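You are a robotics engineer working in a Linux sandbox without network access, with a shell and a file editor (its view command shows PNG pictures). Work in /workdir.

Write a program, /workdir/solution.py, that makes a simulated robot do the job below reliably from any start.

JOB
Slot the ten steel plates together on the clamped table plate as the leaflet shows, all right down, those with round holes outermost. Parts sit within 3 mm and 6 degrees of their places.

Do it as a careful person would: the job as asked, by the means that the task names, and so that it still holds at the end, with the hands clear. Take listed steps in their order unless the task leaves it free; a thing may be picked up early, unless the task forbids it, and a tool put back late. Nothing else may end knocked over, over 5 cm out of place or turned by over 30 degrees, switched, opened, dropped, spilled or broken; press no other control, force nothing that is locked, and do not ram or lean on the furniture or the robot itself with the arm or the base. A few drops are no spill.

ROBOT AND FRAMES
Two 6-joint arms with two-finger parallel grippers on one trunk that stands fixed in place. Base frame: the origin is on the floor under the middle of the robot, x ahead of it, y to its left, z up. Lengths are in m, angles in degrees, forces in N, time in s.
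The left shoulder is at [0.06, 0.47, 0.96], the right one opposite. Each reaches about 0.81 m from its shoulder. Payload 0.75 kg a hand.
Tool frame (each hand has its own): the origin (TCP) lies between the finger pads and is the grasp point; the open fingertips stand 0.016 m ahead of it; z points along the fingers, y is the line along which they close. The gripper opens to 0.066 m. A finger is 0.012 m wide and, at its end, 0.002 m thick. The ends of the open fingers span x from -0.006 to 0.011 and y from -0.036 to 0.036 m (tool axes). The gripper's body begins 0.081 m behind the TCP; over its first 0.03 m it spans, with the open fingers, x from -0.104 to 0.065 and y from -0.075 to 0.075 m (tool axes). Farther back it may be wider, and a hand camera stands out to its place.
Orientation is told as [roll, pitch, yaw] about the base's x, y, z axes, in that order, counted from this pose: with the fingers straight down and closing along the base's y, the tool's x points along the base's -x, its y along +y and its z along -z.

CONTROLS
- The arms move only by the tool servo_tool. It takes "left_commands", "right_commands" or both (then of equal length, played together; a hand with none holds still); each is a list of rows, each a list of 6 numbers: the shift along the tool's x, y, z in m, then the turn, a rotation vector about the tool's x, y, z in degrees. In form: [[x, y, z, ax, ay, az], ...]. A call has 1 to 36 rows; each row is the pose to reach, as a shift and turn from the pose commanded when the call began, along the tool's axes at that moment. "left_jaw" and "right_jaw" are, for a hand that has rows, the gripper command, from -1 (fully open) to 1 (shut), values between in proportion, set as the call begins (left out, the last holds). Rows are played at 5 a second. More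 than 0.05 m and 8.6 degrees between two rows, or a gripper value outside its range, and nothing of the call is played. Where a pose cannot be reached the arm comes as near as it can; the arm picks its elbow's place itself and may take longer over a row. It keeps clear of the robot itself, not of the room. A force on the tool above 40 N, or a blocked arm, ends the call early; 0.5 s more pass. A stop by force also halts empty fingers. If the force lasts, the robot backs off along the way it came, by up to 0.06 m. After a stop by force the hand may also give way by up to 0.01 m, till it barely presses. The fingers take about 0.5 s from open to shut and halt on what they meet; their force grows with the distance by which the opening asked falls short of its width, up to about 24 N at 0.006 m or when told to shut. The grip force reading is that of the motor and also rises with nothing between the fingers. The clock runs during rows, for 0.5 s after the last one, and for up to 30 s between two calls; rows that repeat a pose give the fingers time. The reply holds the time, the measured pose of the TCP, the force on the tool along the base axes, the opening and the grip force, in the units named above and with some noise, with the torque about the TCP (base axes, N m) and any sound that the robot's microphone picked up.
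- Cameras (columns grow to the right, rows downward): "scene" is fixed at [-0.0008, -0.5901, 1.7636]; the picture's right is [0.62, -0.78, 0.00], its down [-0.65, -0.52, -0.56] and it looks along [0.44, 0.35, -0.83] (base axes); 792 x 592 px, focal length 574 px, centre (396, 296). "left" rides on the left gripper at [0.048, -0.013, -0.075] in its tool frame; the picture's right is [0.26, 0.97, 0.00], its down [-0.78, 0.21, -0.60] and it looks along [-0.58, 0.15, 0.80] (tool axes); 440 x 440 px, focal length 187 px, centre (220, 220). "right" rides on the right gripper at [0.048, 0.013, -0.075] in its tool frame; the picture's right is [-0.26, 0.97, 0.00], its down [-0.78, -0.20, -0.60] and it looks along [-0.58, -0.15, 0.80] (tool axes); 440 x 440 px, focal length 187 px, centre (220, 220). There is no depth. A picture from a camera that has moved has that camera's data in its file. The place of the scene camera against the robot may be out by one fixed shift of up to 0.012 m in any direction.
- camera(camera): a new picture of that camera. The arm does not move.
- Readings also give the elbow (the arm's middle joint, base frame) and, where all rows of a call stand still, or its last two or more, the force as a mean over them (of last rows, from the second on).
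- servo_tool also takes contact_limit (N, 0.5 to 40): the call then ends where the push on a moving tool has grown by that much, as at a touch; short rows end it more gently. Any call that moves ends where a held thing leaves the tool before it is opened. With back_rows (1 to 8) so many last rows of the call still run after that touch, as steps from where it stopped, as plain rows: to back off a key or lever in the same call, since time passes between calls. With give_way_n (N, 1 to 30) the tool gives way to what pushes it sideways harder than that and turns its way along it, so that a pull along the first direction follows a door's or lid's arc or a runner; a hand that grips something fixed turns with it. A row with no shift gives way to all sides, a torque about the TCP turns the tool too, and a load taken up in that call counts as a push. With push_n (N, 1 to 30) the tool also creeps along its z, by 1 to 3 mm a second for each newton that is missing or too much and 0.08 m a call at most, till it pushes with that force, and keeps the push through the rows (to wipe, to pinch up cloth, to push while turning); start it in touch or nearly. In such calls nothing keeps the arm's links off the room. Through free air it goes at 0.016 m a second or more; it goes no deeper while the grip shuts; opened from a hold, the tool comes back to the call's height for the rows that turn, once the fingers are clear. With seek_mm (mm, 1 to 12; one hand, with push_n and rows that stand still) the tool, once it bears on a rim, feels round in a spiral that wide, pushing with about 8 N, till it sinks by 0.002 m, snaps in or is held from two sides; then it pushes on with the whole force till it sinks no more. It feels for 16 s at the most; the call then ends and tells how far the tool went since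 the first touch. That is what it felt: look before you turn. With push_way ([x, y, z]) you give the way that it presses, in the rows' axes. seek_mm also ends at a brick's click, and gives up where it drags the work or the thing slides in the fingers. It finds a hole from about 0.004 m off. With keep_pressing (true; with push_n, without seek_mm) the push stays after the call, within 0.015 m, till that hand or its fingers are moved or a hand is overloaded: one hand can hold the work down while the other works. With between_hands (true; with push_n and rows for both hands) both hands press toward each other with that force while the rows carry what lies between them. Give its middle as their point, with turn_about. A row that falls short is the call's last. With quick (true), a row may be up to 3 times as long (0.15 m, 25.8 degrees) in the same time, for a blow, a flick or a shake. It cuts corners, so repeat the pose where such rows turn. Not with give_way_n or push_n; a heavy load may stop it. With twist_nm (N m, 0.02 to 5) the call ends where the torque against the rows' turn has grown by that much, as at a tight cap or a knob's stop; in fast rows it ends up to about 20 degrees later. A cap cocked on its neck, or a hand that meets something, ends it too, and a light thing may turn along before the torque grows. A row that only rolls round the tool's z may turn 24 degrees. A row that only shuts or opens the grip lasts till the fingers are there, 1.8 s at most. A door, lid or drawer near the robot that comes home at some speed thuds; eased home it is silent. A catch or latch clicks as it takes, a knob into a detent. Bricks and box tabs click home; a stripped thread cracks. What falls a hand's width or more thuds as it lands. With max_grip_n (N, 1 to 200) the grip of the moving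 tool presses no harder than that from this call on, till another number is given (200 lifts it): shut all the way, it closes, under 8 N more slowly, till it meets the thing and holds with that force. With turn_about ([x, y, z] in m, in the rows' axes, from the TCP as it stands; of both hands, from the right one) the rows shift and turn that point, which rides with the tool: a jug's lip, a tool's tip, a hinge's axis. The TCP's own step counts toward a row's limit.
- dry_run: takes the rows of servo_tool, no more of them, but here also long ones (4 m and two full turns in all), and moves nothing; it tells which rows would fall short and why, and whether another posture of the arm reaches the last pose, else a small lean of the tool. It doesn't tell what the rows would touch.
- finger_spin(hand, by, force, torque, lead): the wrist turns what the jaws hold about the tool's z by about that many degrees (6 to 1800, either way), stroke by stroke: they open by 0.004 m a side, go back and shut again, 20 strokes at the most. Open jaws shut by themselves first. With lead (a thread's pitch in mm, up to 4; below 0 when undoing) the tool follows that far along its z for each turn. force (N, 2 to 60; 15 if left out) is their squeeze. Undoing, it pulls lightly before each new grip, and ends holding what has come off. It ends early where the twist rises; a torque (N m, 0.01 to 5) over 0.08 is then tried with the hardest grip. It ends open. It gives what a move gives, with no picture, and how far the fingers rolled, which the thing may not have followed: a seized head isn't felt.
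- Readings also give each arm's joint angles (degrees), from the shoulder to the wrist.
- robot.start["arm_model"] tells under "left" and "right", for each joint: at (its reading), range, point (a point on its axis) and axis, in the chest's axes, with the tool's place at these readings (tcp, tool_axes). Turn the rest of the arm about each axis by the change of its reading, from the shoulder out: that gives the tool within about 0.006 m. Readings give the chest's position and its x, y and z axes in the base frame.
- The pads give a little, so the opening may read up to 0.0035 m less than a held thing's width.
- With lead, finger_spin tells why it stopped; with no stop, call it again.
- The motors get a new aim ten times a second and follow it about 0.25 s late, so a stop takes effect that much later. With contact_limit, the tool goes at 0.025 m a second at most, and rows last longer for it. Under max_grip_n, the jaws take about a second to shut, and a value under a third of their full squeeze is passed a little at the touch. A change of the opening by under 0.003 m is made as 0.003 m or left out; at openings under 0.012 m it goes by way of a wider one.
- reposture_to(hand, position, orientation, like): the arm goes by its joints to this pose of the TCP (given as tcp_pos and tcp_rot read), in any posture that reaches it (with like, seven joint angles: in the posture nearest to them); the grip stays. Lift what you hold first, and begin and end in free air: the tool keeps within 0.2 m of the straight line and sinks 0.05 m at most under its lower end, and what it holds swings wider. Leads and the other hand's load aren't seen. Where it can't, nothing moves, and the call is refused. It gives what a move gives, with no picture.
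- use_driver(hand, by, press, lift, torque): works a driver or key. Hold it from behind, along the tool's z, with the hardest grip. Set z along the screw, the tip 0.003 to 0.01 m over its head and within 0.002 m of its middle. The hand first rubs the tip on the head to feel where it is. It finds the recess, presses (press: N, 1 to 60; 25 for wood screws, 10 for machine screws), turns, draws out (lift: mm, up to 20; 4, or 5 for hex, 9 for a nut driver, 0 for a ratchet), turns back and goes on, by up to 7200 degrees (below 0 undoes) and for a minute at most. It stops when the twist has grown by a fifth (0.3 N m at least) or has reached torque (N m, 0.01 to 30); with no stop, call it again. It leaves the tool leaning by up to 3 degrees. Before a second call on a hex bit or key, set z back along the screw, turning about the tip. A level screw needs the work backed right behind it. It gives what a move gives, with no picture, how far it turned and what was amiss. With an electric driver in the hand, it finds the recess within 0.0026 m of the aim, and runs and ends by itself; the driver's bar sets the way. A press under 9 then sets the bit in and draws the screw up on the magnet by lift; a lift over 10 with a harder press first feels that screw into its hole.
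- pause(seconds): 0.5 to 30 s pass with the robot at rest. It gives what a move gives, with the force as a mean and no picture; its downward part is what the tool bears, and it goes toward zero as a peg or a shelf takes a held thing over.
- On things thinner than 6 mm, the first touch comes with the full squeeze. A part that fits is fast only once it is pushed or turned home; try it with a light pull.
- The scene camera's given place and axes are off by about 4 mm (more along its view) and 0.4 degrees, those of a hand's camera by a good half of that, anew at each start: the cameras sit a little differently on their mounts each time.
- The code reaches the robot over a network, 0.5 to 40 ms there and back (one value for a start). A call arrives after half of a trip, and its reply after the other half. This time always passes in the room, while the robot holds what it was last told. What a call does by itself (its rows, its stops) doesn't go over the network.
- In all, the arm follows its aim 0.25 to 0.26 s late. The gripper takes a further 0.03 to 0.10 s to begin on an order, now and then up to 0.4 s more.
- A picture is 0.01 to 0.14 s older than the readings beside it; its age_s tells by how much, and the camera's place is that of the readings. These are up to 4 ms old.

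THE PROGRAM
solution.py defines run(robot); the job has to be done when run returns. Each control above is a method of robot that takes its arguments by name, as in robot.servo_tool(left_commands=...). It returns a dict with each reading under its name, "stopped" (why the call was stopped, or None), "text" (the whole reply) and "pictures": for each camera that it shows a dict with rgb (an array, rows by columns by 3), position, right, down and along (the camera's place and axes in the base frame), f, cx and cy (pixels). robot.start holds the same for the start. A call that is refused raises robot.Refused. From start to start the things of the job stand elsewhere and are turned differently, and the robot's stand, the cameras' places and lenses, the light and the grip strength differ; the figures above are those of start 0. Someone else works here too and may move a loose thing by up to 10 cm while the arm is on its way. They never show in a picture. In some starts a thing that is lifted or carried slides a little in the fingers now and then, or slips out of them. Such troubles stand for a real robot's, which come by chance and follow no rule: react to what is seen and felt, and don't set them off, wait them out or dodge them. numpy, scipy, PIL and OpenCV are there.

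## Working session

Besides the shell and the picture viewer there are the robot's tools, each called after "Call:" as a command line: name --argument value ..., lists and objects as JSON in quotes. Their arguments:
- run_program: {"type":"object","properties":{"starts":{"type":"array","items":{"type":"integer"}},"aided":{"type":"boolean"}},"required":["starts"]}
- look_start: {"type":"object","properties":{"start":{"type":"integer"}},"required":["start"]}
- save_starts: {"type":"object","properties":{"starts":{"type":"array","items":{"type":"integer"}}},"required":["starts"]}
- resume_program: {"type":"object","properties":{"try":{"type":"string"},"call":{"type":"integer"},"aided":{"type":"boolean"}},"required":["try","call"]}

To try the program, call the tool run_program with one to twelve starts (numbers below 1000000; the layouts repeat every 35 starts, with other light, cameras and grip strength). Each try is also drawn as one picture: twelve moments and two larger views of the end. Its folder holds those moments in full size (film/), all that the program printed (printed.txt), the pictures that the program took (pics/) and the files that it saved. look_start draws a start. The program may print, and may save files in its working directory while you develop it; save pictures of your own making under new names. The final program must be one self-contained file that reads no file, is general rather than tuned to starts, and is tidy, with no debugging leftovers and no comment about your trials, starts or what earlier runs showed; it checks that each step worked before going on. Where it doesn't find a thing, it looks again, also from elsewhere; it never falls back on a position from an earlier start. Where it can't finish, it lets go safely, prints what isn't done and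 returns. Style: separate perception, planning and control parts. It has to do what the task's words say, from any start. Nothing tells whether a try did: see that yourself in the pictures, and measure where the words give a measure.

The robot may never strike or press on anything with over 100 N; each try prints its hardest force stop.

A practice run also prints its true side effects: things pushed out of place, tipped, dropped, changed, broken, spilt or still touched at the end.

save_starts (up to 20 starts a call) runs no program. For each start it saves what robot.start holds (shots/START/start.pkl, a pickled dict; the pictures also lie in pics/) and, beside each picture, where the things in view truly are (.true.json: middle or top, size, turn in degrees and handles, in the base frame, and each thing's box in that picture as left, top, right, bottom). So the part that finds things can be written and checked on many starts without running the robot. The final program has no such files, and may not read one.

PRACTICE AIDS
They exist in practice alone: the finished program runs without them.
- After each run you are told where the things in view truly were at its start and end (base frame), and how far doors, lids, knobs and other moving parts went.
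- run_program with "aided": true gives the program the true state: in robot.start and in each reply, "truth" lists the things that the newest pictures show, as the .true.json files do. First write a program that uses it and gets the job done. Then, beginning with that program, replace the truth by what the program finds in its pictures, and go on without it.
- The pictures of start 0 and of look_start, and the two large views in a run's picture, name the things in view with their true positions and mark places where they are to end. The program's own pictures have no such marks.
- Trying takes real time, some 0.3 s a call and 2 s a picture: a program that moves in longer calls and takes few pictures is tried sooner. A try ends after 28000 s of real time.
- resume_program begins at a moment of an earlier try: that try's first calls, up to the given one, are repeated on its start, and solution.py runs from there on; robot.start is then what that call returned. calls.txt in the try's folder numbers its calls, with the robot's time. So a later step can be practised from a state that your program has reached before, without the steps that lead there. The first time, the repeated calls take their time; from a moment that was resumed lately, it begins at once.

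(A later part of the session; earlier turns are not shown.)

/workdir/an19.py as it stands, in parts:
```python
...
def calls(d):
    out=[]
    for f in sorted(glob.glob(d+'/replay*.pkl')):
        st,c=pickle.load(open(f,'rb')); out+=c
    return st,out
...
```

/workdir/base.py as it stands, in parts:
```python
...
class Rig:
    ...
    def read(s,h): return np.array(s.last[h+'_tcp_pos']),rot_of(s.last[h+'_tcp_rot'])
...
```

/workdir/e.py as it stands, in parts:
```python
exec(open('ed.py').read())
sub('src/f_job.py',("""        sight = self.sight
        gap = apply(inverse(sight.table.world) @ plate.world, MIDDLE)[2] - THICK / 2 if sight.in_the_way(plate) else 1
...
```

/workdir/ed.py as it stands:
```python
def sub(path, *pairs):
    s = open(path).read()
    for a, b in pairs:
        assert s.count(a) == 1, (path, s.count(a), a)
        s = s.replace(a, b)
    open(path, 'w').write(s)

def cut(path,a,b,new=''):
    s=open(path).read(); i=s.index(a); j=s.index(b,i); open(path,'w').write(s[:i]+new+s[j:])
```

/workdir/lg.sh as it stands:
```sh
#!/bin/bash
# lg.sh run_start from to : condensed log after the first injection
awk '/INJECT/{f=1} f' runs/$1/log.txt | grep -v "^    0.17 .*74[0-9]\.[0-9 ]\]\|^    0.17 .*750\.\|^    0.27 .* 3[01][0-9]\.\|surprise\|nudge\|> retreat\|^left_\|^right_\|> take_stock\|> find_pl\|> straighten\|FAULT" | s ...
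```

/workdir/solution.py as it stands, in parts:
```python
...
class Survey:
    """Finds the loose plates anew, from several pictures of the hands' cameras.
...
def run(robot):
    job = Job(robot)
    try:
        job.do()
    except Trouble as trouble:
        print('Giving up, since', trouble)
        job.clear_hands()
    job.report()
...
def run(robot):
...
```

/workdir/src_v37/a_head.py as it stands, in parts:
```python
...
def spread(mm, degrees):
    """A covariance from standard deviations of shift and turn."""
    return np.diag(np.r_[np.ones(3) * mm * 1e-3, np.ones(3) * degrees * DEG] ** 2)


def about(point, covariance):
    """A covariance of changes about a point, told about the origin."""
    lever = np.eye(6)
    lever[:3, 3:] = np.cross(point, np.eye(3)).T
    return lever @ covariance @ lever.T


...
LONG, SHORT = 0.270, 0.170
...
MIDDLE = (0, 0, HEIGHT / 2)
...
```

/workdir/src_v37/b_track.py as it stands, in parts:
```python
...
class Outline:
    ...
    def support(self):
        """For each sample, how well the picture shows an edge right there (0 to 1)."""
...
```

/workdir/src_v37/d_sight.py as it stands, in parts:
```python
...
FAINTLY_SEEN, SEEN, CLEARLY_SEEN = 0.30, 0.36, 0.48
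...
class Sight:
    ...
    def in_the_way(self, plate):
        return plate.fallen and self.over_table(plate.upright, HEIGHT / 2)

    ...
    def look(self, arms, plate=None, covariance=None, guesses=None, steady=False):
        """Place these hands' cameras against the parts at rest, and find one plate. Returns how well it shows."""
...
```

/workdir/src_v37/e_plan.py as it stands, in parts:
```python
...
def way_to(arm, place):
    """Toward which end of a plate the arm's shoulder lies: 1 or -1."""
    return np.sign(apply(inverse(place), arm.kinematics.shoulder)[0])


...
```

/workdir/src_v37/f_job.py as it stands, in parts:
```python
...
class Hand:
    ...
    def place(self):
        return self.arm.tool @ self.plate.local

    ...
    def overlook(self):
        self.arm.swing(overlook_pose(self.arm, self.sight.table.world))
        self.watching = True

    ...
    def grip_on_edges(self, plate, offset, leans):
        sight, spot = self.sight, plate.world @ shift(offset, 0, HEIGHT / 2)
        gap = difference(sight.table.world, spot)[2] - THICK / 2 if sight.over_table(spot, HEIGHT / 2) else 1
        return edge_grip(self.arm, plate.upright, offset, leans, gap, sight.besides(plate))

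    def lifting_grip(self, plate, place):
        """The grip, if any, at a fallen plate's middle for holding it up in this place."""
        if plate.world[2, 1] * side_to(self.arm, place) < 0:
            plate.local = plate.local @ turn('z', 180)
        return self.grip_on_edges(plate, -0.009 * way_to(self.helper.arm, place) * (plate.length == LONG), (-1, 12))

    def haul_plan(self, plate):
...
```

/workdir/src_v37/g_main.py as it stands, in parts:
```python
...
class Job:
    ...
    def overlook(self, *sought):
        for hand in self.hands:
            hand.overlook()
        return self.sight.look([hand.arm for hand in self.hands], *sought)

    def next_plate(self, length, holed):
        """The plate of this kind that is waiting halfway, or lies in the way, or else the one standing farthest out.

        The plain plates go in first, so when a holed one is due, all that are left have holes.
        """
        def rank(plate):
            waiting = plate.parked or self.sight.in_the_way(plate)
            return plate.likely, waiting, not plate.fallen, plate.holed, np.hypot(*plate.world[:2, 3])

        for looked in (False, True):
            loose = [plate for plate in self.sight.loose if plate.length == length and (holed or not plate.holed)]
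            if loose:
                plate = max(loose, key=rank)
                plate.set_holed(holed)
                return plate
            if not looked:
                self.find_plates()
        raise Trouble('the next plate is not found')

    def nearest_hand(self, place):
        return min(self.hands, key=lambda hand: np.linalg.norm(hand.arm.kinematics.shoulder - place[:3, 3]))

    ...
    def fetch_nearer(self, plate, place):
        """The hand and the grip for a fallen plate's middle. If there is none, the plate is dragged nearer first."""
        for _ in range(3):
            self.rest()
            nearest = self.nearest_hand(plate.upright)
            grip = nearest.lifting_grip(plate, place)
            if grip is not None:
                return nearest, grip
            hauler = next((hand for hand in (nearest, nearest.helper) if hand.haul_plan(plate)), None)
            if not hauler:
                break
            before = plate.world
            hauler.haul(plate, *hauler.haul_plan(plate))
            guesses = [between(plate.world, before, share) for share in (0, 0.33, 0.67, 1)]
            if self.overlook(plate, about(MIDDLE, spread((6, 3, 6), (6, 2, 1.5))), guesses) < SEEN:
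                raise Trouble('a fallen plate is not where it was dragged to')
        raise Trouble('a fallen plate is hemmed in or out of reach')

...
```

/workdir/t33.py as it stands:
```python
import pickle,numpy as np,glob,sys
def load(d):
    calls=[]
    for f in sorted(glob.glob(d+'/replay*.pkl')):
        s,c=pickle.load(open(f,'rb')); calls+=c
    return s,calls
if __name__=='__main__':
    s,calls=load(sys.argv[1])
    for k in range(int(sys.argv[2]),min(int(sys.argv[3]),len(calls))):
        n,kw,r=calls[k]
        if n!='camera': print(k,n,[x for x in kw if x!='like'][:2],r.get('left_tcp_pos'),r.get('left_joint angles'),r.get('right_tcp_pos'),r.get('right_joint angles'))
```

```bash
cd /workdir && cat dbg_run.py | head -150; cat inj6.py inj4.py inj_plan.py
```

```text
import pickle,time
np.set_printoptions(suppress=True,linewidth=200,precision=2)
LOG=open('log.txt','w')
def say(*a):
    import builtins; builtins.print(*a,file=LOG,flush=True)
def print(*a):
    import builtins; say('PRINT',*a); builtins.print(*a)
def fmt(d): return np.round(d*np.r_[[1000]*3,[1/DEG]*3],1)
def wdiff(a,b): return np.r_[b[:3,3]-a[:3,3],Rotation.from_matrix(b[:3,:3]@a[:3,:3].T).as_rotvec()]
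COUNT=[0]; SEAT=[]; DATA=[]; REC=[]
_look=Sight.look
def look(s,arms,plate=None,*a,**kw):
    t0=time.time(); r=_look(s,arms,plate,*a,**kw); n=COUNT[0]; COUNT[0]+=1
    txt='#%d c%d '%(n,len(REC[0].calls))+('DROPPED VIEW ' if len(s.views)<len(arms) else '')
    for v in s.views:
        h=v.frame.parent; a=[a for a in arms if s.hands[a] is h][0]
        txt+=' %s surprise %s sup %.2f'%(a.hand[0],fmt(wdiff(h.expected,h.local)),support([v],[p for p in s.parts if p is not plate],s.parts))
        cv2.imwrite('f%03d_%s.jpg'%(n,a.hand),draw_fit(v,s.parts,s.parts)[...,::-1],[1,92])
    if plate and s.views:
        txt+='\n      plate moved %s sup %s'%(fmt(difference(plate.expected,plate.local)),np.array([support([v],[plate],s.parts) for v in s.views]))
        if SEAT: txt+=' off %s'%fmt(difference(SEAT[0],plate.world))+(' tabs %s'%(tab_edges(plate.world,SEAT[0])[:,1:]*1000).round(1).tolist() if plate.length==LONG else '')
        try:
            W=pose((0.58,0.005,0.754))@inverse(s.table.world)@plate.world; c=apply(W,(0,0,0.022 if plate.length==LONG else 0.025))
            t=min([t for t in TRUTH if 'centre' in t and ('long' if plate.length==LONG else 'short') in t['name']],key=lambda t:np.linalg.norm(c-t['centre']))
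            txt+=' ERR %s yaw %.1f tilt %.1f/%s'%(((c-t['centre'])*1000).round(1),(np.arctan2(W[1,0],W[0,0])/DEG-t['yaw']+90)%180-90,np.arccos(W[2,2])/DEG,t['tilt'])
        except Exception: pass
    say(txt); return r
Sight.look=look
_move=Arm.move
def move(a,*T,**kw):
    _move(a,*T,**kw); say('   go',a.hand[0],fmt(wdiff(T[-1],a.tool)),'q',np.degrees(a.angles).round(0),'F',a.reply[a.hand+'_wrist_force'],'w',a.width)
Arm.move=move
_track=Arm.track
def track(a,path,loads,braced,**kw):
    q0=a.angles; way=_track(a,path,loads,braced,**kw); q=a.angles
    DATA.append(dict(hand=a.hand,q0=q0,q=q,goal=path[-1],cmd=a.kinematics.solve(a.command,q)[0],way=way,loads=loads,path=path,braced=braced,bias=a.lag_bias.copy(),F=a.reply[a.hand+'_wrist_force']))
    return way
Arm.track=track
def traced(cls,name):
    f=getattr(cls,name)
    def g(*a,**k):
        if name in('place_long','place_short'): SEAT[:]=[a[2]]; say('=== plate',a[1].world[:3,3],'to',a[2][:3,3],'call',len(REC[0].calls))
        else: say('>',name,'c%d'%len(REC[0].calls))
        if name in('park','slot_in'): SEAT[:]=[a[1]]
        return f(*a,**k)
    setattr(cls,name,g)
for n in 'reach_for close_on carry let_go withdraw set_down drag_in shift_grip slide_home creep stand_up slot_in park pass_level align push_down put_back retreat haul pick_up turn_over offer take_over lay_back'.split(): traced(Hand,n)
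for n in 'place_long place_short straighten find_plates check take_stock'.split(): traced(Job,n)
_complete=Survey.complete
def complete(v):
    r=_complete(v); say('SURVEY',r,'table',fmt(difference(pose((0.58,0.005,0.754)),v.sight.table.world)))
    for p in v.sight.loose:
        h=p.holed; W=pose((0.58,0.005,0.754))@inverse(v.sight.table.world)@p.world
        say('   ',p.length,h,'' if p.likely else 'STRAY',(W[:3,3]*1000).round(1),'yaw %.1f holes %.2f'%(np.arctan2(W[1,0],W[0,0])/DEG,v.holes(p)),np.array([support([w],[p],v.sight.parts) for w in v.views])); p.set_holed(h)
    return r
Survey.complete=complete
_examine=Sight.examine
def examine(s,p):
    _examine(s,p); d=difference(p.seat,p.local)
    if np.abs(d).max()>1e-6: say('   FAULT',p.seat[:3,3],fmt(d))
Sight.examine=examine
_nudge=Arm.nudge
def nudge(a,T):
    _nudge(a,T); say('     nudge',fmt(wdiff(T,a.tool)),'F',a.reply[a.hand+'_wrist_force'])
Arm.nudge=nudge
TRUTH=[]
class Recorder:
    def __init__(s,robot): s.robot=robot; s.start=robot.start; s.Refused=robot.Refused; s.calls=[]
    def __getattr__(s,name):
        f=getattr(s.robot,name)
        def g(**kw):
            r=f(**kw); keep={k:v for k,v in r.items() if k not in('pictures','text','truth')}
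            if name=='camera': keep['pictures']={k:dict(p,rgb=cv2.imencode('.png',np.ascontiguousarray(p['rgb']))[1]) for k,p in r['pictures'].items()}
            s.calls.append((name,kw,keep))
            if r.get('truth'): TRUTH[:]=r['truth'] if isinstance(r['truth'],list) else r['truth'].get('things',[])
            if r.get('stopped'): say('   STOPPED call',len(s.calls),r['text'][:400])
            return r
        return g
_run=run
def run(robot):
    robot=Recorder(robot); REC.append(robot); t0=time.time()
    try: _run(robot)
    except Exception as e:
        import traceback; say(traceback.format_exc()); print(repr(e))
    say('real time %.0f'%(time.time()-t0))
    pickle.dump(GL,open('glances.pkl','wb'))
    for k in range(0,len(robot.calls),200): pickle.dump((robot.start,robot.calls[k:k+200]),open('replay%d.pkl'%(k//200),'wb'))
    pickle.dump(DATA,open('data.pkl','wb'))
_glance=Sight.glance
def glance(s,arm,plate,*a):
    b=plate.local; _glance(s,arm,plate,*a); n=COUNT[0]; COUNT[0]+=1; pad=pose(apply(inverse(b),PAD))
    say('#%d c%d GLANCE %s sup %.2f'%(n,len(REC[0].calls),fmt(difference(b@pad,plate.local@pad)),support(s.views,[plate],s.parts)))
    cv2.imwrite('f%03d_%s.jpg'%(n,arm.hand),draw_fit(s.views[0],[plate],s.parts)[...,::-1],[1,92])
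    GL.append(dict(call=len(REC[0].calls),hand=arm.hand,before=b,after=plate.local,length=plate.length,holed=plate.holed,camera=s.cameras[arm].local,n=len(a),picture=REC[0].calls[-1][2]['pictures'][arm.hand],width=arm.width))
Sight.glance=glance; GL=[]
# injected drops over the table; the case is chosen by the start's tcps (see PLAN): n:(height,across,tilt)
ONCE={}
def case(h):
    return min(PLAN.items(),key=lambda e:np.linalg.norm(np.array(e[0])-np.r_[h.sight.robot.start['left_tcp_pos'],h.sight.robot.start['right_tcp_pos']]))[1]
def drop(h):
    say('INJECT drop',h.place[:3,3],tilt_of(h.place)); h.arm.set_jaw(0.013); h.arm.set_jaw(0); raise Trouble('injected drop')
_sd=Hand.set_down
def sd(h,spot,across,bend):
    n=len(h.sight.slotted); c=case(h)
    if n in c and n not in ONCE:
        ONCE[n]=1; h.descend(lambda t: perched(spot,t,c[n][1],c[n][0]),c[n][2],bend); drop(h)
    _sd(h,spot,across,bend)
Hand.set_down=sd
_pl=Hand.pass_level
def pl(h,place,level,tol):
    n=len(h.sight.slotted); c=case(h)
    if n in c and n not in ONCE:
        ONCE[n]=1; p=shift(z=h.sight.table.world[2,3]+c[n][0]-place[2,3],y=c[n][1])@righted(place); h.bring(in_reach(h.arm,p,h.grip,c[n][2])); drop(h)
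    _pl(h,place,level,tol)
Hand.pass_level=pl
_fill=Job.fill
def fill(j,*a):
    if len(j.done)<case(j.hands[0])['stop']: _fill(j,*a)
Job.fill=fill
# injected topples; the case is chosen by the start's left tcp (see PLAN)
ONCE={}
def case(h):
    k=tuple(np.round(h.sight.robot.start['left_tcp_pos'],2)); return min(PLAN.items(),key=lambda e:np.linalg.norm(np.array(e[0])-np.r_[h.sight.robot.start['left_tcp_pos'],h.sight.robot.start['right_tcp_pos']]))[1]
_cl=Hand.check_lift
def cl(h,start):
    _cl(h,start); n=len(h.sight.slotted); c=case(h)
    if n in c and n not in ONCE and not h.plate.parked:
        ONCE[n]=1; w=c[n]*side_to(h.arm,start); say('INJECT topple',n,c[n]); plate=h.plate
        base=shift(z=0.030)@h.origin@shift(y=w*0.007)
        if plate.length==LONG and not h.arm.can_raise(h.loads()): h.steer(tilting(h.arm,base@shift(y=w*0.001,z=0.004)),touching=True)
        else: h.bring(in_reach(h.arm,base@turn('x',-w*7),h.grip),speed=0.03,touching=True)
        say('   tilt',tilt_of(h.place))
        h.sight.update_hands(); plate.attach(None); h.plate=None; h.arm.set_jaw(OPEN); h.arm.loads=[]
        h.rise(plate.world,0.05,speed=0.08)
        raise Trouble('injected drop')
Hand.check_lift=cl
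_fill=Job.fill
def fill(j,*a):
    if len(j.done)<case(j.hands[0])['stop']: _fill(j,*a)
Job.fill=fill
PLAN={(0.3367, 0.1087, 1.0272, 0.3051, -0.7384, 1.0082): {0: (0.045, 0, 14), 1: (0.07, 0, 14), 'stop': 2}, (0.325, 0.1419, 1.0483, 0.4081, -0.2367, 1.0284): {0: (0.065, 0, 14), 1: (0.04, 0.003, 14), 'stop': 2}, (0.2766, 0.0869, 1.0775, 0.3059, -0.7391, 1.0386): {2: (0.03, 0, 14), 'stop': 3}, (0.3403, 0.0981, 1.0326, 0.3046, -0.7378, 1.0024): {2: (0.02, 0.0, 14), 3: (0.02, 0.0, 14), 'stop': 4}, (0.3304, 0.1284, 1.05, 0.3632, -0.2074, 1.0186): {2: (0.05, 0, 14), 3: (0.03, 0, 14), 'stop': 4}, (0.3386, 0.1037, 1.017, 0.306, -0.7387, 1.0372): {2: (0.016, 0, 14), 'stop': 3}}
```

```bash
cd /workdir && cat src/c_arm.py; ./lg.sh 042_start1 95 200
```

```text
# ======================================================================================
# Control: one arm, with its sag, its friction and the error of its readings
# ======================================================================================
FINGERS_DOWN = pose(axes=np.diag([-1.0, 1.0, -1.0]))
JOINTS = [0, 1, 3, 4, 5, 6]
OPEN = 0.066
STRETCHED, BENT, WELL_BENT = 29, 36, 50
SHOULDER, ELBOW = 1, 2


class Trouble(Exception):
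    """A step did not work."""


def tool_pose(reply, hand):
    axes = Rotation.from_euler('xyz', reply[hand + '_tcp_rot'], degrees=True).as_matrix()
    return pose(reply[hand + '_tcp_pos'], axes) @ FINGERS_DOWN


class Kinematics:
    def __init__(self, model, chest):
        self.rest = np.radians(model['at'])[JOINTS]
        self.limits = np.radians(model['range'])[JOINTS]
        self.points = apply(chest, np.array(model['point'])[JOINTS])
        axes = np.array(model['axis'])[JOINTS] @ chest[:3, :3].T
        self.axes = axes / np.linalg.norm(axes, axis=1, keepdims=True)
        self.tool = chest @ pose(model['tcp'], Rotation.from_matrix(np.array(model['tool_axes']).T).as_matrix())
        self.shoulder, self.wrist = self.points[1], apply(inverse(self.tool), self.points[4])
        self.links = np.linalg.norm([self.points[2] - self.shoulder, self.points[4] - self.points[2]], axis=1)
        self.zeros = self.rest[1:3] - self.bends(self.tool)

    def bends(self, tool):
        """The upper arm's angle from upright and the elbow's bend that bring the wrist behind this tool pose."""
        (upper, fore), way = self.links, apply(tool, self.wrist) - self.shoulder
        bend = np.arccos(np.clip((way @ way - upper ** 2 - fore ** 2) / (2 * upper * fore), -1, 1))
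        rise = np.arctan2(fore * np.sin(bend), upper + fore * np.cos(bend))
        return np.array([np.arctan2(np.hypot(*way[:2]), way[2]) - rise, bend])

    def posture(self, tool):
        """The joint angles for a pose with the elbow up and the wrist bent down."""
        way, rest = apply(tool, self.wrist) - self.shoulder, self.points[4] - self.shoulder
        waist = self.rest[0] + (np.arctan2(way[1], way[0]) - np.arctan2(rest[1], rest[0])) * self.axes[0, 2]
        angles = np.r_[waist, self.bends(tool) + self.zeros, 0, 1, 0]
        angles[5] = difference(self.forward(angles)[0], tool)[5] * np.sign(self.axes[5] @ self.tool[:3, 2])
        angles = self.solve(tool, angles)[0]
        if np.sin(angles[4]) < 0:
            angles[3:] = angles[3] + np.pi, -angles[4], angles[5] + np.pi
        return (angles + np.pi) % (2 * np.pi) - np.pi

    def forward(self, angles):
        """The tool's pose, its Jacobian and the joints' places."""
        turns = Rotation.from_rotvec(self.axes * (angles - self.rest)[:, None]).as_matrix()
        chain, axes, points = np.eye(4), [], []
        for rotation, axis, point in zip(turns, self.axes, self.points):
            axes.append(chain[:3, :3] @ axis)
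            points.append(apply(chain, point))
            chain = chain @ pose(point - rotation @ point, rotation)
        tool, axes, points = chain @ self.tool, np.array(axes), np.array(points)
        return tool, np.vstack([np.cross(axes, tool[:3, 3] - points).T, axes.T]), points

    def solve(self, target, angles, resting=()):
        """Joint angles for a pose, near the given ones, and how far (m) they miss it. Resting joints stay."""
        angles, scale = np.array(angles), np.repeat([1, 0.05 if resting else 0.2], 3)
        for _ in range(40):
            tool, jacobian, _ = self.forward(angles)
            error = (difference(tool, target).reshape(2, 3) @ tool[:3, :3].T).ravel() * scale
            if np.linalg.norm(error) < 1e-5:
                break
            jacobian = jacobian * scale[:, None] * [joint not in resting for joint in range(6)]
            step = np.linalg.solve(jacobian.T @ jacobian + 2e-5 * np.eye(6), jacobian.T @ error)
            angles += step * min(1, 0.5 / np.abs(step).max())
            angles[2] = max(angles[2], 16 * DEG)
        return angles, np.linalg.norm(error)


class ReadingError:
    """Learns from pictures how far the tool truly is from where it is read (a Gaussian process)."""

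    def __init__(self):
        self.places, self.errors, self.noises = [], [], []

    @staticmethod
    def place(reading, load):
        return np.r_[reading[:3, 3] / 0.25, reading[:3, :3].ravel() / 1.3, load / 6]

    @staticmethod
    def kernel(a, b):
        gap = np.linalg.norm(a[:, None] - b, axis=2)
        return (np.kron(np.ones_like(gap), spread(11, 2.2)) + np.kron(np.exp(-gap ** 2 / 2), spread(3, 1.2))
                + np.kron(np.exp(-gap / 0.4), spread(1.2, 0.4)))

    def add(self, reading, load, true, covariance):
        axes = np.kron(np.eye(2), true[:3, :3])
        self.places.append(self.place(reading, load))
        self.errors.append(np.r_[true[:3, 3] - reading[:3, 3],
                                 Rotation.from_matrix(true[:3, :3] @ reading[:3, :3].T).as_rotvec()])
        self.noises.append(axes @ covariance @ axes.T)

    def at(self, reading, load):
        """The error (room axes) expected at a reading, and its covariance."""
        here = self.place(reading, load)[None]
        own = self.kernel(here, here)
        if not self.places:
            return np.zeros(6), own
        places = np.array(self.places)
        ages = np.arange(len(places))[::-1]
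        near = np.argsort(np.linalg.norm(places - here, axis=1) + 0.002 * ages)[:14]
        known = self.kernel(places[near], places[near])
        for k, index in enumerate(near):
            known[6 * k:6 * k + 6, 6 * k:6 * k + 6] += self.noises[index] + spread(0.6, 0.25) * min(ages[index], 2)
        cross = self.kernel(here, places[near])
        gain = np.linalg.solve(known, cross.T).T
        return gain @ np.array(self.errors)[near].ravel(), own - gain @ cross.T

    @staticmethod
    def applied(reading, error):
        return pose(reading[:3, 3] + error[:3], Rotation.from_rotvec(error[3:]).as_matrix() @ reading[:3, :3])


class Arm:
    """Loads are lists of (force on the tool in room axes, where it acts in tool axes)."""
    STIFFNESS = np.array([60.0, 188.0, 270.0, 55.0, 60.0, 20.0])
    FRICTION = np.array([0.13, 0.10, 0.12, 0.08, 0.17, 0.15]) * DEG
    RUBBING = np.array([1.0, 1.0, 0.8, 0.6, 0.65, 1.0])
    LEARNING = np.array([0.35, 0.35, 0.1, 0.2, 0.1, 0.2])
    SHOULDER_MARGIN, MOST_LAG = 2.5 * DEG, 3.78 * DEG

    def __init__(self, robot, hand):
        start = robot.start
        self.robot, self.hand, self.reply = robot, hand, start
        self.side = 1 if hand == 'left' else -1
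        chest = pose(start['chest position'], np.array(start['chest axes']).T)
        self.kinematics = Kinematics(start['arm_model'][hand], chest)
        self.error = ReadingError()
        self.command, self.opening = self.reading, self.width
        self.loads = []
        self.lag_bias = np.zeros((2, 6))

    @property
    def reading(self):
        return tool_pose(self.reply, self.hand)

    @property
    def width(self):
        return self.reply[self.hand + '_width']

    @property
    def angles(self):
        return self.kinematics.solve(self.reading, np.radians(self.reply[self.hand + '_joint angles'])[JOINTS])[0]

    @property
    def load(self):
        return -sum(force[2] for force, _ in self.loads)

    def believed(self):
        """The tool's true pose as far as it is known, and the covariance of that in tool axes."""
        error, covariance = self.error.at(self.reading, self.load)
        tool = self.error.applied(self.reading, error)
        axes = np.kron(np.eye(2), tool[:3, :3])
        return tool, axes.T @ covariance @ axes

    @property
    def tool(self):
        return self.believed()[0]

    def reading_for(self, tool):
        return self.error.applied(tool, -self.error.at(tool, self.load)[0])

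    def bends(self, tool):
        return self.kinematics.bends(self.reading_for(tool)) + self.kinematics.zeros

    def reaches(self, tool, bend=BENT):
        """Whether the arm reaches a pose with its elbow bent by at least so many degrees."""
        shoulder, elbow = self.bends(tool)
        return shoulder <= self.kinematics.limits[1, 1] - self.SHOULDER_MARGIN and elbow >= bend * DEG

    def wrist_room(self, tool, roll=180):
        """Degrees to spare before the wrist nears its limits or its stretched-out posture, or the forearm this roll."""
        wrist, limits = self.kinematics.posture(self.reading_for(tool))[3:] / DEG, self.kinematics.limits[3:] / DEG
        room = np.minimum(wrist - limits[:, 0], limits[:, 1] - wrist) - (8, 8, 3)
        return min(*room, wrist[1] - 13, roll - abs(wrist[0]))

    def at_ease(self, tool, bend=BENT):
        return self.reaches(tool, bend) and self.wrist_room(tool) > 0

    def lags(self, angles, loads):
        """How far each joint stays from its command while it turns forward (row 0) and backward (row 1)."""
        tool, jacobian, points = self.kinematics.forward(angles)
        wrist = -np.cross(jacobian[3:].T, points[4] - points)[:, 2]
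        own = (wrist * (0, 6.1, 3.0, 0, 0, 0) - jacobian[2] * (0, 3.5, 2.6, 1.6, 1.1, 0)) / self.STIFFNESS
        wrench = sum((np.r_[force, np.cross(tool[:3, :3] @ point, force)] for force, point in loads), np.zeros(6))
        sag = own + wrench @ jacobian / self.STIFFNESS
        friction = self.RUBBING * (self.FRICTION + 0.36 * np.abs(own) + 0.31 * np.abs(sag))
        return np.array([sag - friction, sag + friction]) + self.lag_bias

    def call(self, control, command, **arguments):
        try:
            self.reply = control(**arguments)
        except self.robot.Refused as refusal:
            raise Trouble('a move of the %s arm was refused: %s' % (self.hand, refusal))
        self.command = command
        if self.reply['stopped']:
            self.command = self.kinematics.forward(self.angles - self.lags(self.angles, self.loads).mean(0))[0]
            raise Trouble('the %s arm was stopped: %s' % (self.hand, self.reply['stopped']))

    def send(self, commands, jaw=None, **options):
        """Play commanded poses; steps too long for one row are split."""
        poses = [self.command]
        for command in commands:
            start = poses[-1]
            step = difference(start, command)
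            count = int(np.ceil(max(np.linalg.norm(step[:3]) / 0.045, np.linalg.norm(step[3:]) / (7.5 * DEG), 1)))
            poses += [between(start, command, (k + 1) / count) for k in range(count)]
        if jaw is not None:
            self.opening, options[self.hand + '_jaw'] = jaw, float(np.clip(1 - 2 * jaw / OPEN, -1, 1))
        for first in range(1, len(poses), 36):
            self.play(poses[first:first + 36], **options)

    def play(self, poses, **options):
        """One call. A plate that comes loose from the open fingers ends it early, but is no reason to stop."""
        rows = [(difference(self.command, p) / np.array([1, 1, 1, DEG, DEG, DEG])).tolist() for p in poses]
        try:
            self.call(self.robot.servo_tool, poses[-1], **{self.hand + '_commands': rows}, **options)
        except Trouble as trouble:
            loosened = re.search(r'row (\d+).*left the tool', str(trouble))
            if not (loosened and self.opening):
                raise
            self.send(poses[int(loosened[1]) - 1:])

    def track(self, path, loads, resting, **options):
        """Run along joint waypoints, one to a row, with each joint's lag taken up in advance."""
        previous = self.angles
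        forward, backward = self.lags(previous, self.loads)
        lag = previous - self.kinematics.solve(self.command, previous)[0]
        state = np.clip((lag - forward) / np.maximum(backward - forward, 0.05 * DEG), -0.5, 1.5)
        way, commands = np.zeros(6), []
        for row, angles in enumerate(path[:1] + path):
            moving = np.abs(angles - previous) > 0.04 * DEG
            way = np.where(moving, np.sign(angles - previous), way)
            previous = np.where(moving & (row > 0), angles, previous)
            state = np.where(way == 0, state, way < 0)
            for joint in resting:
                state[joint] = np.clip(state[joint if ELBOW in resting else ELBOW], 0.25, 0.8)
            share = min(row / min(len(path), 4), 1)
            forward, backward = (1 - share) * self.lags(angles, self.loads) + share * self.lags(angles, loads)
            lag = forward + state * np.maximum(backward - forward, 0.05 * DEG)
            commands.append(self.kinematics.forward(previous - lag)[0])
        self.loads = loads
        self.send(commands + commands[-1:] * 2, **options)
        return way

    def joint_path(self, tools, speed, resting):
        """Joint waypoints through true tool poses at a speed in m/s, along straight lines unless joints rest."""
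        here, path = self.reading, [self.angles]
        for goal in map(self.reading_for, tools):
            step = difference(here, goal)
            count = int(np.ceil(max(np.linalg.norm(step[:3]), 0.2 * np.linalg.norm(step[3:]), 1e-6) / (0.2 * speed)))
            for share in [1] if resting else np.arange(1, count + 1) / count:
                angles, miss = self.kinematics.solve(between(here, goal, share), path[-1], resting)
                if miss > 0.004:
                    raise Trouble('the %s arm does not reach that far' % self.hand)
                path += list(np.linspace(path[-1], angles, 1 + (count if resting else 1))[1:])
            here = goal
        return path[1:]

    def move(self, *tools, speed=0.08, loads=None, free=True, resting=(), **options):
        """Move through true tool poses. In free air, what is left over improves the model of the lags."""
        path = self.joint_path(tools, speed, resting)
        if loads is not None:
            path += path[-1:] * (4 - len(path))
        way = self.track(path, self.loads if loads is None else loads, resting, **options)
        if free:
            left_over = np.clip(self.angles - path[-1], -0.5 * DEG, 0.5 * DEG)
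            self.lag_bias += self.LEARNING * left_over * np.array([way > 0, way < 0])

    def nudge(self, tool):
        """Add what is missing to the command, the shoulder left at rest, so that friction gives way in the end."""
        angles = self.angles
        goal = self.kinematics.solve(self.reading_for(tool), angles, [SHOULDER])[0]
        step = np.clip(goal - angles, -0.4 * DEG, 0.4 * DEG)
        self.send([self.kinematics.forward(self.kinematics.solve(self.command, angles)[0] + step)[0]] * 2)

    def can_raise(self, loads):
        """Whether the shoulder's motor is strong enough to raise these loads from here."""
        return (self.lags(self.angles, loads) - self.lag_bias)[1, SHOULDER] < self.MOST_LAG

    def swing(self, tool):
        """Go to a pose in free air by the joints."""
        goal = self.reading_for(tool)
        like = np.insert(np.degrees(self.kinematics.posture(goal)), 2, 0)
        orientation = Rotation.from_matrix((goal @ FINGERS_DOWN)[:3, :3]).as_euler('xyz', degrees=True)
        self.call(self.robot.reposture_to, goal, hand=self.hand, position=goal[:3, 3].tolist(),
                  orientation=orientation.tolist(), like=like.tolist())

    def wheel(self, tool):
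        """Go to a far-turned pose with all joints turning evenly and bearing their loads."""
        self.track(list(np.linspace(self.angles, self.kinematics.posture(self.reading_for(tool)), 32)), self.loads, ())

    def set_jaw(self, width, **options):
        self.send([self.command] * 5, jaw=width, **options)
   go l [ 0.1  2.6 -4.3  0.4  0.2 -0.1] q [ 5. 31. 98. 38. 54. 66.] F [0.0, 0.5, -11.2] w 0.0038
#46 c182 GLANCE [ 1.1 -0.  -0.1 -0.2  0.2  0.2] sup 0.69
   go l [-0.6  0.1 -2.9  0.3  0.2 -0. ] q [ 6. 25. 96. 35. 61. 72.] F [1.1, 0.6, -10.5] w 0.0038
#47 c184 GLANCE [ 1.  -0.  -0.1 -0.2  0.2  0.2] sup 0.67
   go l [ 1.9 -1.7 -1.4  0.  -0.1 -0.1] q [ 39.  48.  55.  21.  46. 109.] F [-14.1, 11.0, -3.6] w 0.0038
      plate moved [ 0.5 -0.1 -0.5 -0.2 -0.  -0.2] sup [0.64 0.65] ERR [ 0.1 -0.4 -0.1] yaw 0.1 tilt 14.6/14
   go l [ 1.8 -1.5  0.2 -0.3 -0.4  0.1] q [ 39.  48.  56.  22.  46. 108.] F [1.9, -1.8, -1.6] w 0.0038
INJECT drop [ 0.56 -0.01  0.82] 14.441314019141373
PRINT Looking again, since injected drop
> let_go c191
   go l [-0.8  0.6 -3.9  0.3  0.3 -0.2] q [ 39.  47.  54.  21.  48. 110.] F [0.0, 0.0, -4.7] w 0.013
SURVEY False table [ 6.4 -8.1 -5.8  0.   0.   0.4]
SURVEY True table [ 6.4 -8.1 -5.8  0.   0.   0.4]
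    0.27 False  [603.    2.1 756.1] yaw 90.1 holes 0.07 [0.55 0.69 0.07 0.   0.73 0.03 0.49]
=== plate [ 0.61 -0.01  0.75] to [ 0.56 -0.    0.75] call 226
PRINT Looking again, since a fallen plate is hemmed in or out of reach
SURVEY True table [ 6.4 -8.1 -5.8  0.   0.   0.4]
    0.27 False  [605.5   7.  752.9] yaw 89.1 holes 0.00 [0.43 0.45 0.05 0.   0.53 0.01 0.  ]
SURVEY True table [ 6.4 -8.1 -5.8  0.   0.   0.4]
    0.27 False  [605.5   7.  752.9] yaw 89.1 holes 0.00 [0.43 0.45 0.05 0.   0.53 0.01 0.  ]
=== plate [ 0.61 -0.    0.75] to [ 0.56 -0.    0.75] call 256
PRINT Looking again, since a fallen plate is hemmed in or out of reach
SURVEY True table [ 6.4 -8.1 -5.8  0.   0.   0.4]
    0.27 False  [607.1   8.3 750.9] yaw 90.0 holes 0.00 [0.66 0.36 0.02 0.05 0.62 0.   0.  ]
SURVEY True table [ 6.4 -8.1 -5.8  0.   0.   0.4]
    0.27 False  [607.1   8.3 750.9] yaw 90.0 holes 0.00 [0.66 0.36 0.02 0.05 0.62 0.   0.  ]
=== plate [0.61 0.   0.75] to [ 0.56 -0.    0.75] call 286
PRINT Looking again, since a fallen plate is hemmed in or out of reach
SURVEY True table [ 6.4 -8.1 -5.8  0.   0.   0.4]
    0.27 False  [606.9   8.  751.1] yaw 89.9 holes 0.00 [0.69 0.38 0.02 0.11 0.65 0.   0.  ]
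SURVEY True table [ 6.4 -8.1 -5.8  0.   0.   0.4]
    0.27 False  [606.9   8.  751.1] yaw 89.9 holes 0.00 [0.69 0.38 0.02 0.11 0.65 0.   0.  ]
=== plate [ 0.61 -0.    0.75] to [ 0.56 -0.    0.75] call 316
PRINT Looking again, since a fallen plate is hemmed in or out of reach
SURVEY True table [ 6.4 -8.1 -5.8  0.   0.   0.4]
    0.27 False  [607.1   8.2 751. ] yaw 90.0 holes 0.01 [0.66 0.39 0.1  0.21 0.56 0.   0.  ]
SURVEY True table [ 6.4 -8.1 -5.8  0.   0.   0.4]
    0.27 False  [607.1   8.2 751. ] yaw 90.0 holes 0.01 [0.66 0.39 0.1  0.21 0.56 0.   0.  ]
=== plate [0.61 0.   0.75] to [ 0.56 -0.    0.75] call 346
PRINT Giving up, since a fallen plate is hemmed in or out of reach
PRINT Not done: 9 plates are not slotted in, and 0 are not right down.
real time 1220
```

```bash
cd /workdir && nproc && free -g | head -2 && mkdir -p sv && cat > t39.py <<'EOF'
# replay a run's replies through the built solution and save the survey at each add_fallen
import sys,os,pickle,numpy as np,cv2
from t33 import load
d=os.path.abspath(sys.argv[1]); name=os.path.basename(d); code=open(sys.argv[2]).read()
os.makedirs('/tmp/rp/'+name,exist_ok=True); os.chdir('/tmp/rp/'+name)
exec(code)
class End(BaseException): pass
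class Rep:
    class Refused(Exception): pass
    def __init__(s): s.start,s.calls=load(d); s.k=0
    def __getattr__(s,n):
        def g(**kw):
            if s.k>=len(s.calls) or s.calls[s.k][0]!=n: raise End('diverged at %d'%s.k)
            r=dict(s.calls[s.k][2],text=''); s.k+=1
            if n=='camera': r['pictures']={k:dict(p,rgb=cv2.imdecode(p['rgb'],1)) for k,p in r['pictures'].items()}
            return r
        return g
R=Rep(); _af=Survey.add_fallen
def af(v):
    s=v.sight
    fr=lambda f:(f.local,f.expected,f.covariance)
    pl=lambda p:dict(world=p.world,length=p.length,holed=p.holed,likely=p.likely,seat=p.seat,fr=fr(p))
    out=dict(table=s.table.world,slotted=[pl(p) for p in s.slotted],loose=[v.guesses.index(p) for p in s.loose],guesses=[pl(p) for p in v.guesses],hints=[pl(p) for p in v.hints],upset=[pl(p) for p in v.upset],
      views=[dict(pic=dict(rgb=w.rgb,f=w.focal,cx=w.centre[0]+.5,cy=w.centre[1]+.5),hidden=w.hidden,cam=w.frame.local,hand=fr(w.frame.parent)) for w in v.views])
    pickle.dump(out,open('/workdir/sv/%s_%d.pkl'%(name,R.k),'wb')); _af(v)
Survey.add_fallen=af
try: run(R)
except End as e: sys.stdout.write('%s %s\n'%(name,e))
EOF
cp solution.py /tmp/sol042.py
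for s in 1 5 19 10 2 17; do OMP_NUM_THREADS=1 timeout 560 python3 t39.py runs/042_start$s /tmp/sol042.py > /tmp/rp_$s.txt 2>&1 & done; wait; tail -n 3 /tmp/rp_*.txt; ls sv
```

```text
2
               total        used        free      shared  buff/cache   available
Mem:               3           0           3           0           0           3
==> /tmp/rp_1.txt <==

==> /tmp/rp_10.txt <==

==> /tmp/rp_17.txt <==

==> /tmp/rp_19.txt <==

==> /tmp/rp_2.txt <==

==> /tmp/rp_5.txt <==
042_start19_156.pkl
042_start1_71.pkl
042_start2_71.pkl
042_start5_162.pkl
```

```bash
cd /workdir && (OMP_NUM_THREADS=1 timeout 500 python3 t39.py runs/042_start1 /tmp/sol042.py > /tmp/rp_1.txt 2>&1 &) ; python3 - <<'EOF'
exec(open('ed.py').read())
sub('src/g_main.py',
("""            if self.overlook(plate, about(MIDDLE, spread((6, 3, 6), (6, 2, 1.5))), guesses) < SEEN:
""","""            self.overlook(plate, about(MIDDLE, spread((6, 3, 6), (6, 2, 1.5))), guesses)
            if support(self.sight.views, [plate], self.sight.parts) < SEEN:
"""),
("""        return self.sight.look([hand.arm for hand in self.hands], *sought)
""","""        self.sight.look([hand.arm for hand in self.hands], *sought)
"""),
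("""        \"\"\"The plate of this kind that is waiting halfway, or lies in the way, or else the one standing farthest out.
""","""        \"\"\"The plate of this kind that waits halfway, lies in the way or lies free, or else the one farthest out.
"""),
("""            waiting = plate.parked or self.sight.in_the_way(plate)
""","""            free = plate.fallen and self.nearest_hand(plate.upright).lifting_grip(plate, 0) is not None
            waiting = plate.parked or free or self.sight.in_the_way(plate)
"""),
("""            grip = nearest.lifting_grip(plate, place)
""","""            grip = nearest.offering_grip(plate, place)
"""))
sub('src/f_job.py',
("""    def lifting_grip(self, plate, place):
        \"\"\"The grip, if any, at a fallen plate's middle for holding it up in this place.\"\"\"
""","""    def lifting_grip(self, plate, offset):
        return self.grip_on_edges(plate, offset, (-1, 12))

    def offering_grip(self, plate, place):
        \"\"\"The grip, if any, at a fallen plate's middle for holding it up in this place.\"\"\"
"""),
("""        return self.grip_on_edges(plate, -0.009 * way_to(self.helper.arm, place) * (plate.length == LONG), (-1, 12))
""","""        return self.lifting_grip(plate, -0.009 * way_to(self.helper.arm, place) * (plate.length == LONG))
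"""))
EOF
sleep 420; ls sv; cat /tmp/rp_1.txt; tail -3 /tmp/rp/042_start1/log.txt
```

```text
042_start19_156.pkl
042_start1_218.pkl
042_start1_71.pkl
042_start2_71.pkl
042_start5_162.pkl
Looking again, since injected drop
Looking again, since injected drop
Looking again, since a fallen plate is hemmed in or out of reach
Looking again, since a fallen plate is hemmed in or out of reach
Looking again, since a fallen plate is hemmed in or out of reach
Looking again, since a fallen plate is hemmed in or out of reach
Giving up, since a fallen plate is hemmed in or out of reach
Not done: 9 plates are not slotted in, and 0 are not right down.
> retreat c346
PRINT Not done: 9 plates are not slotted in, and 0 are not right down.
real time 412
```

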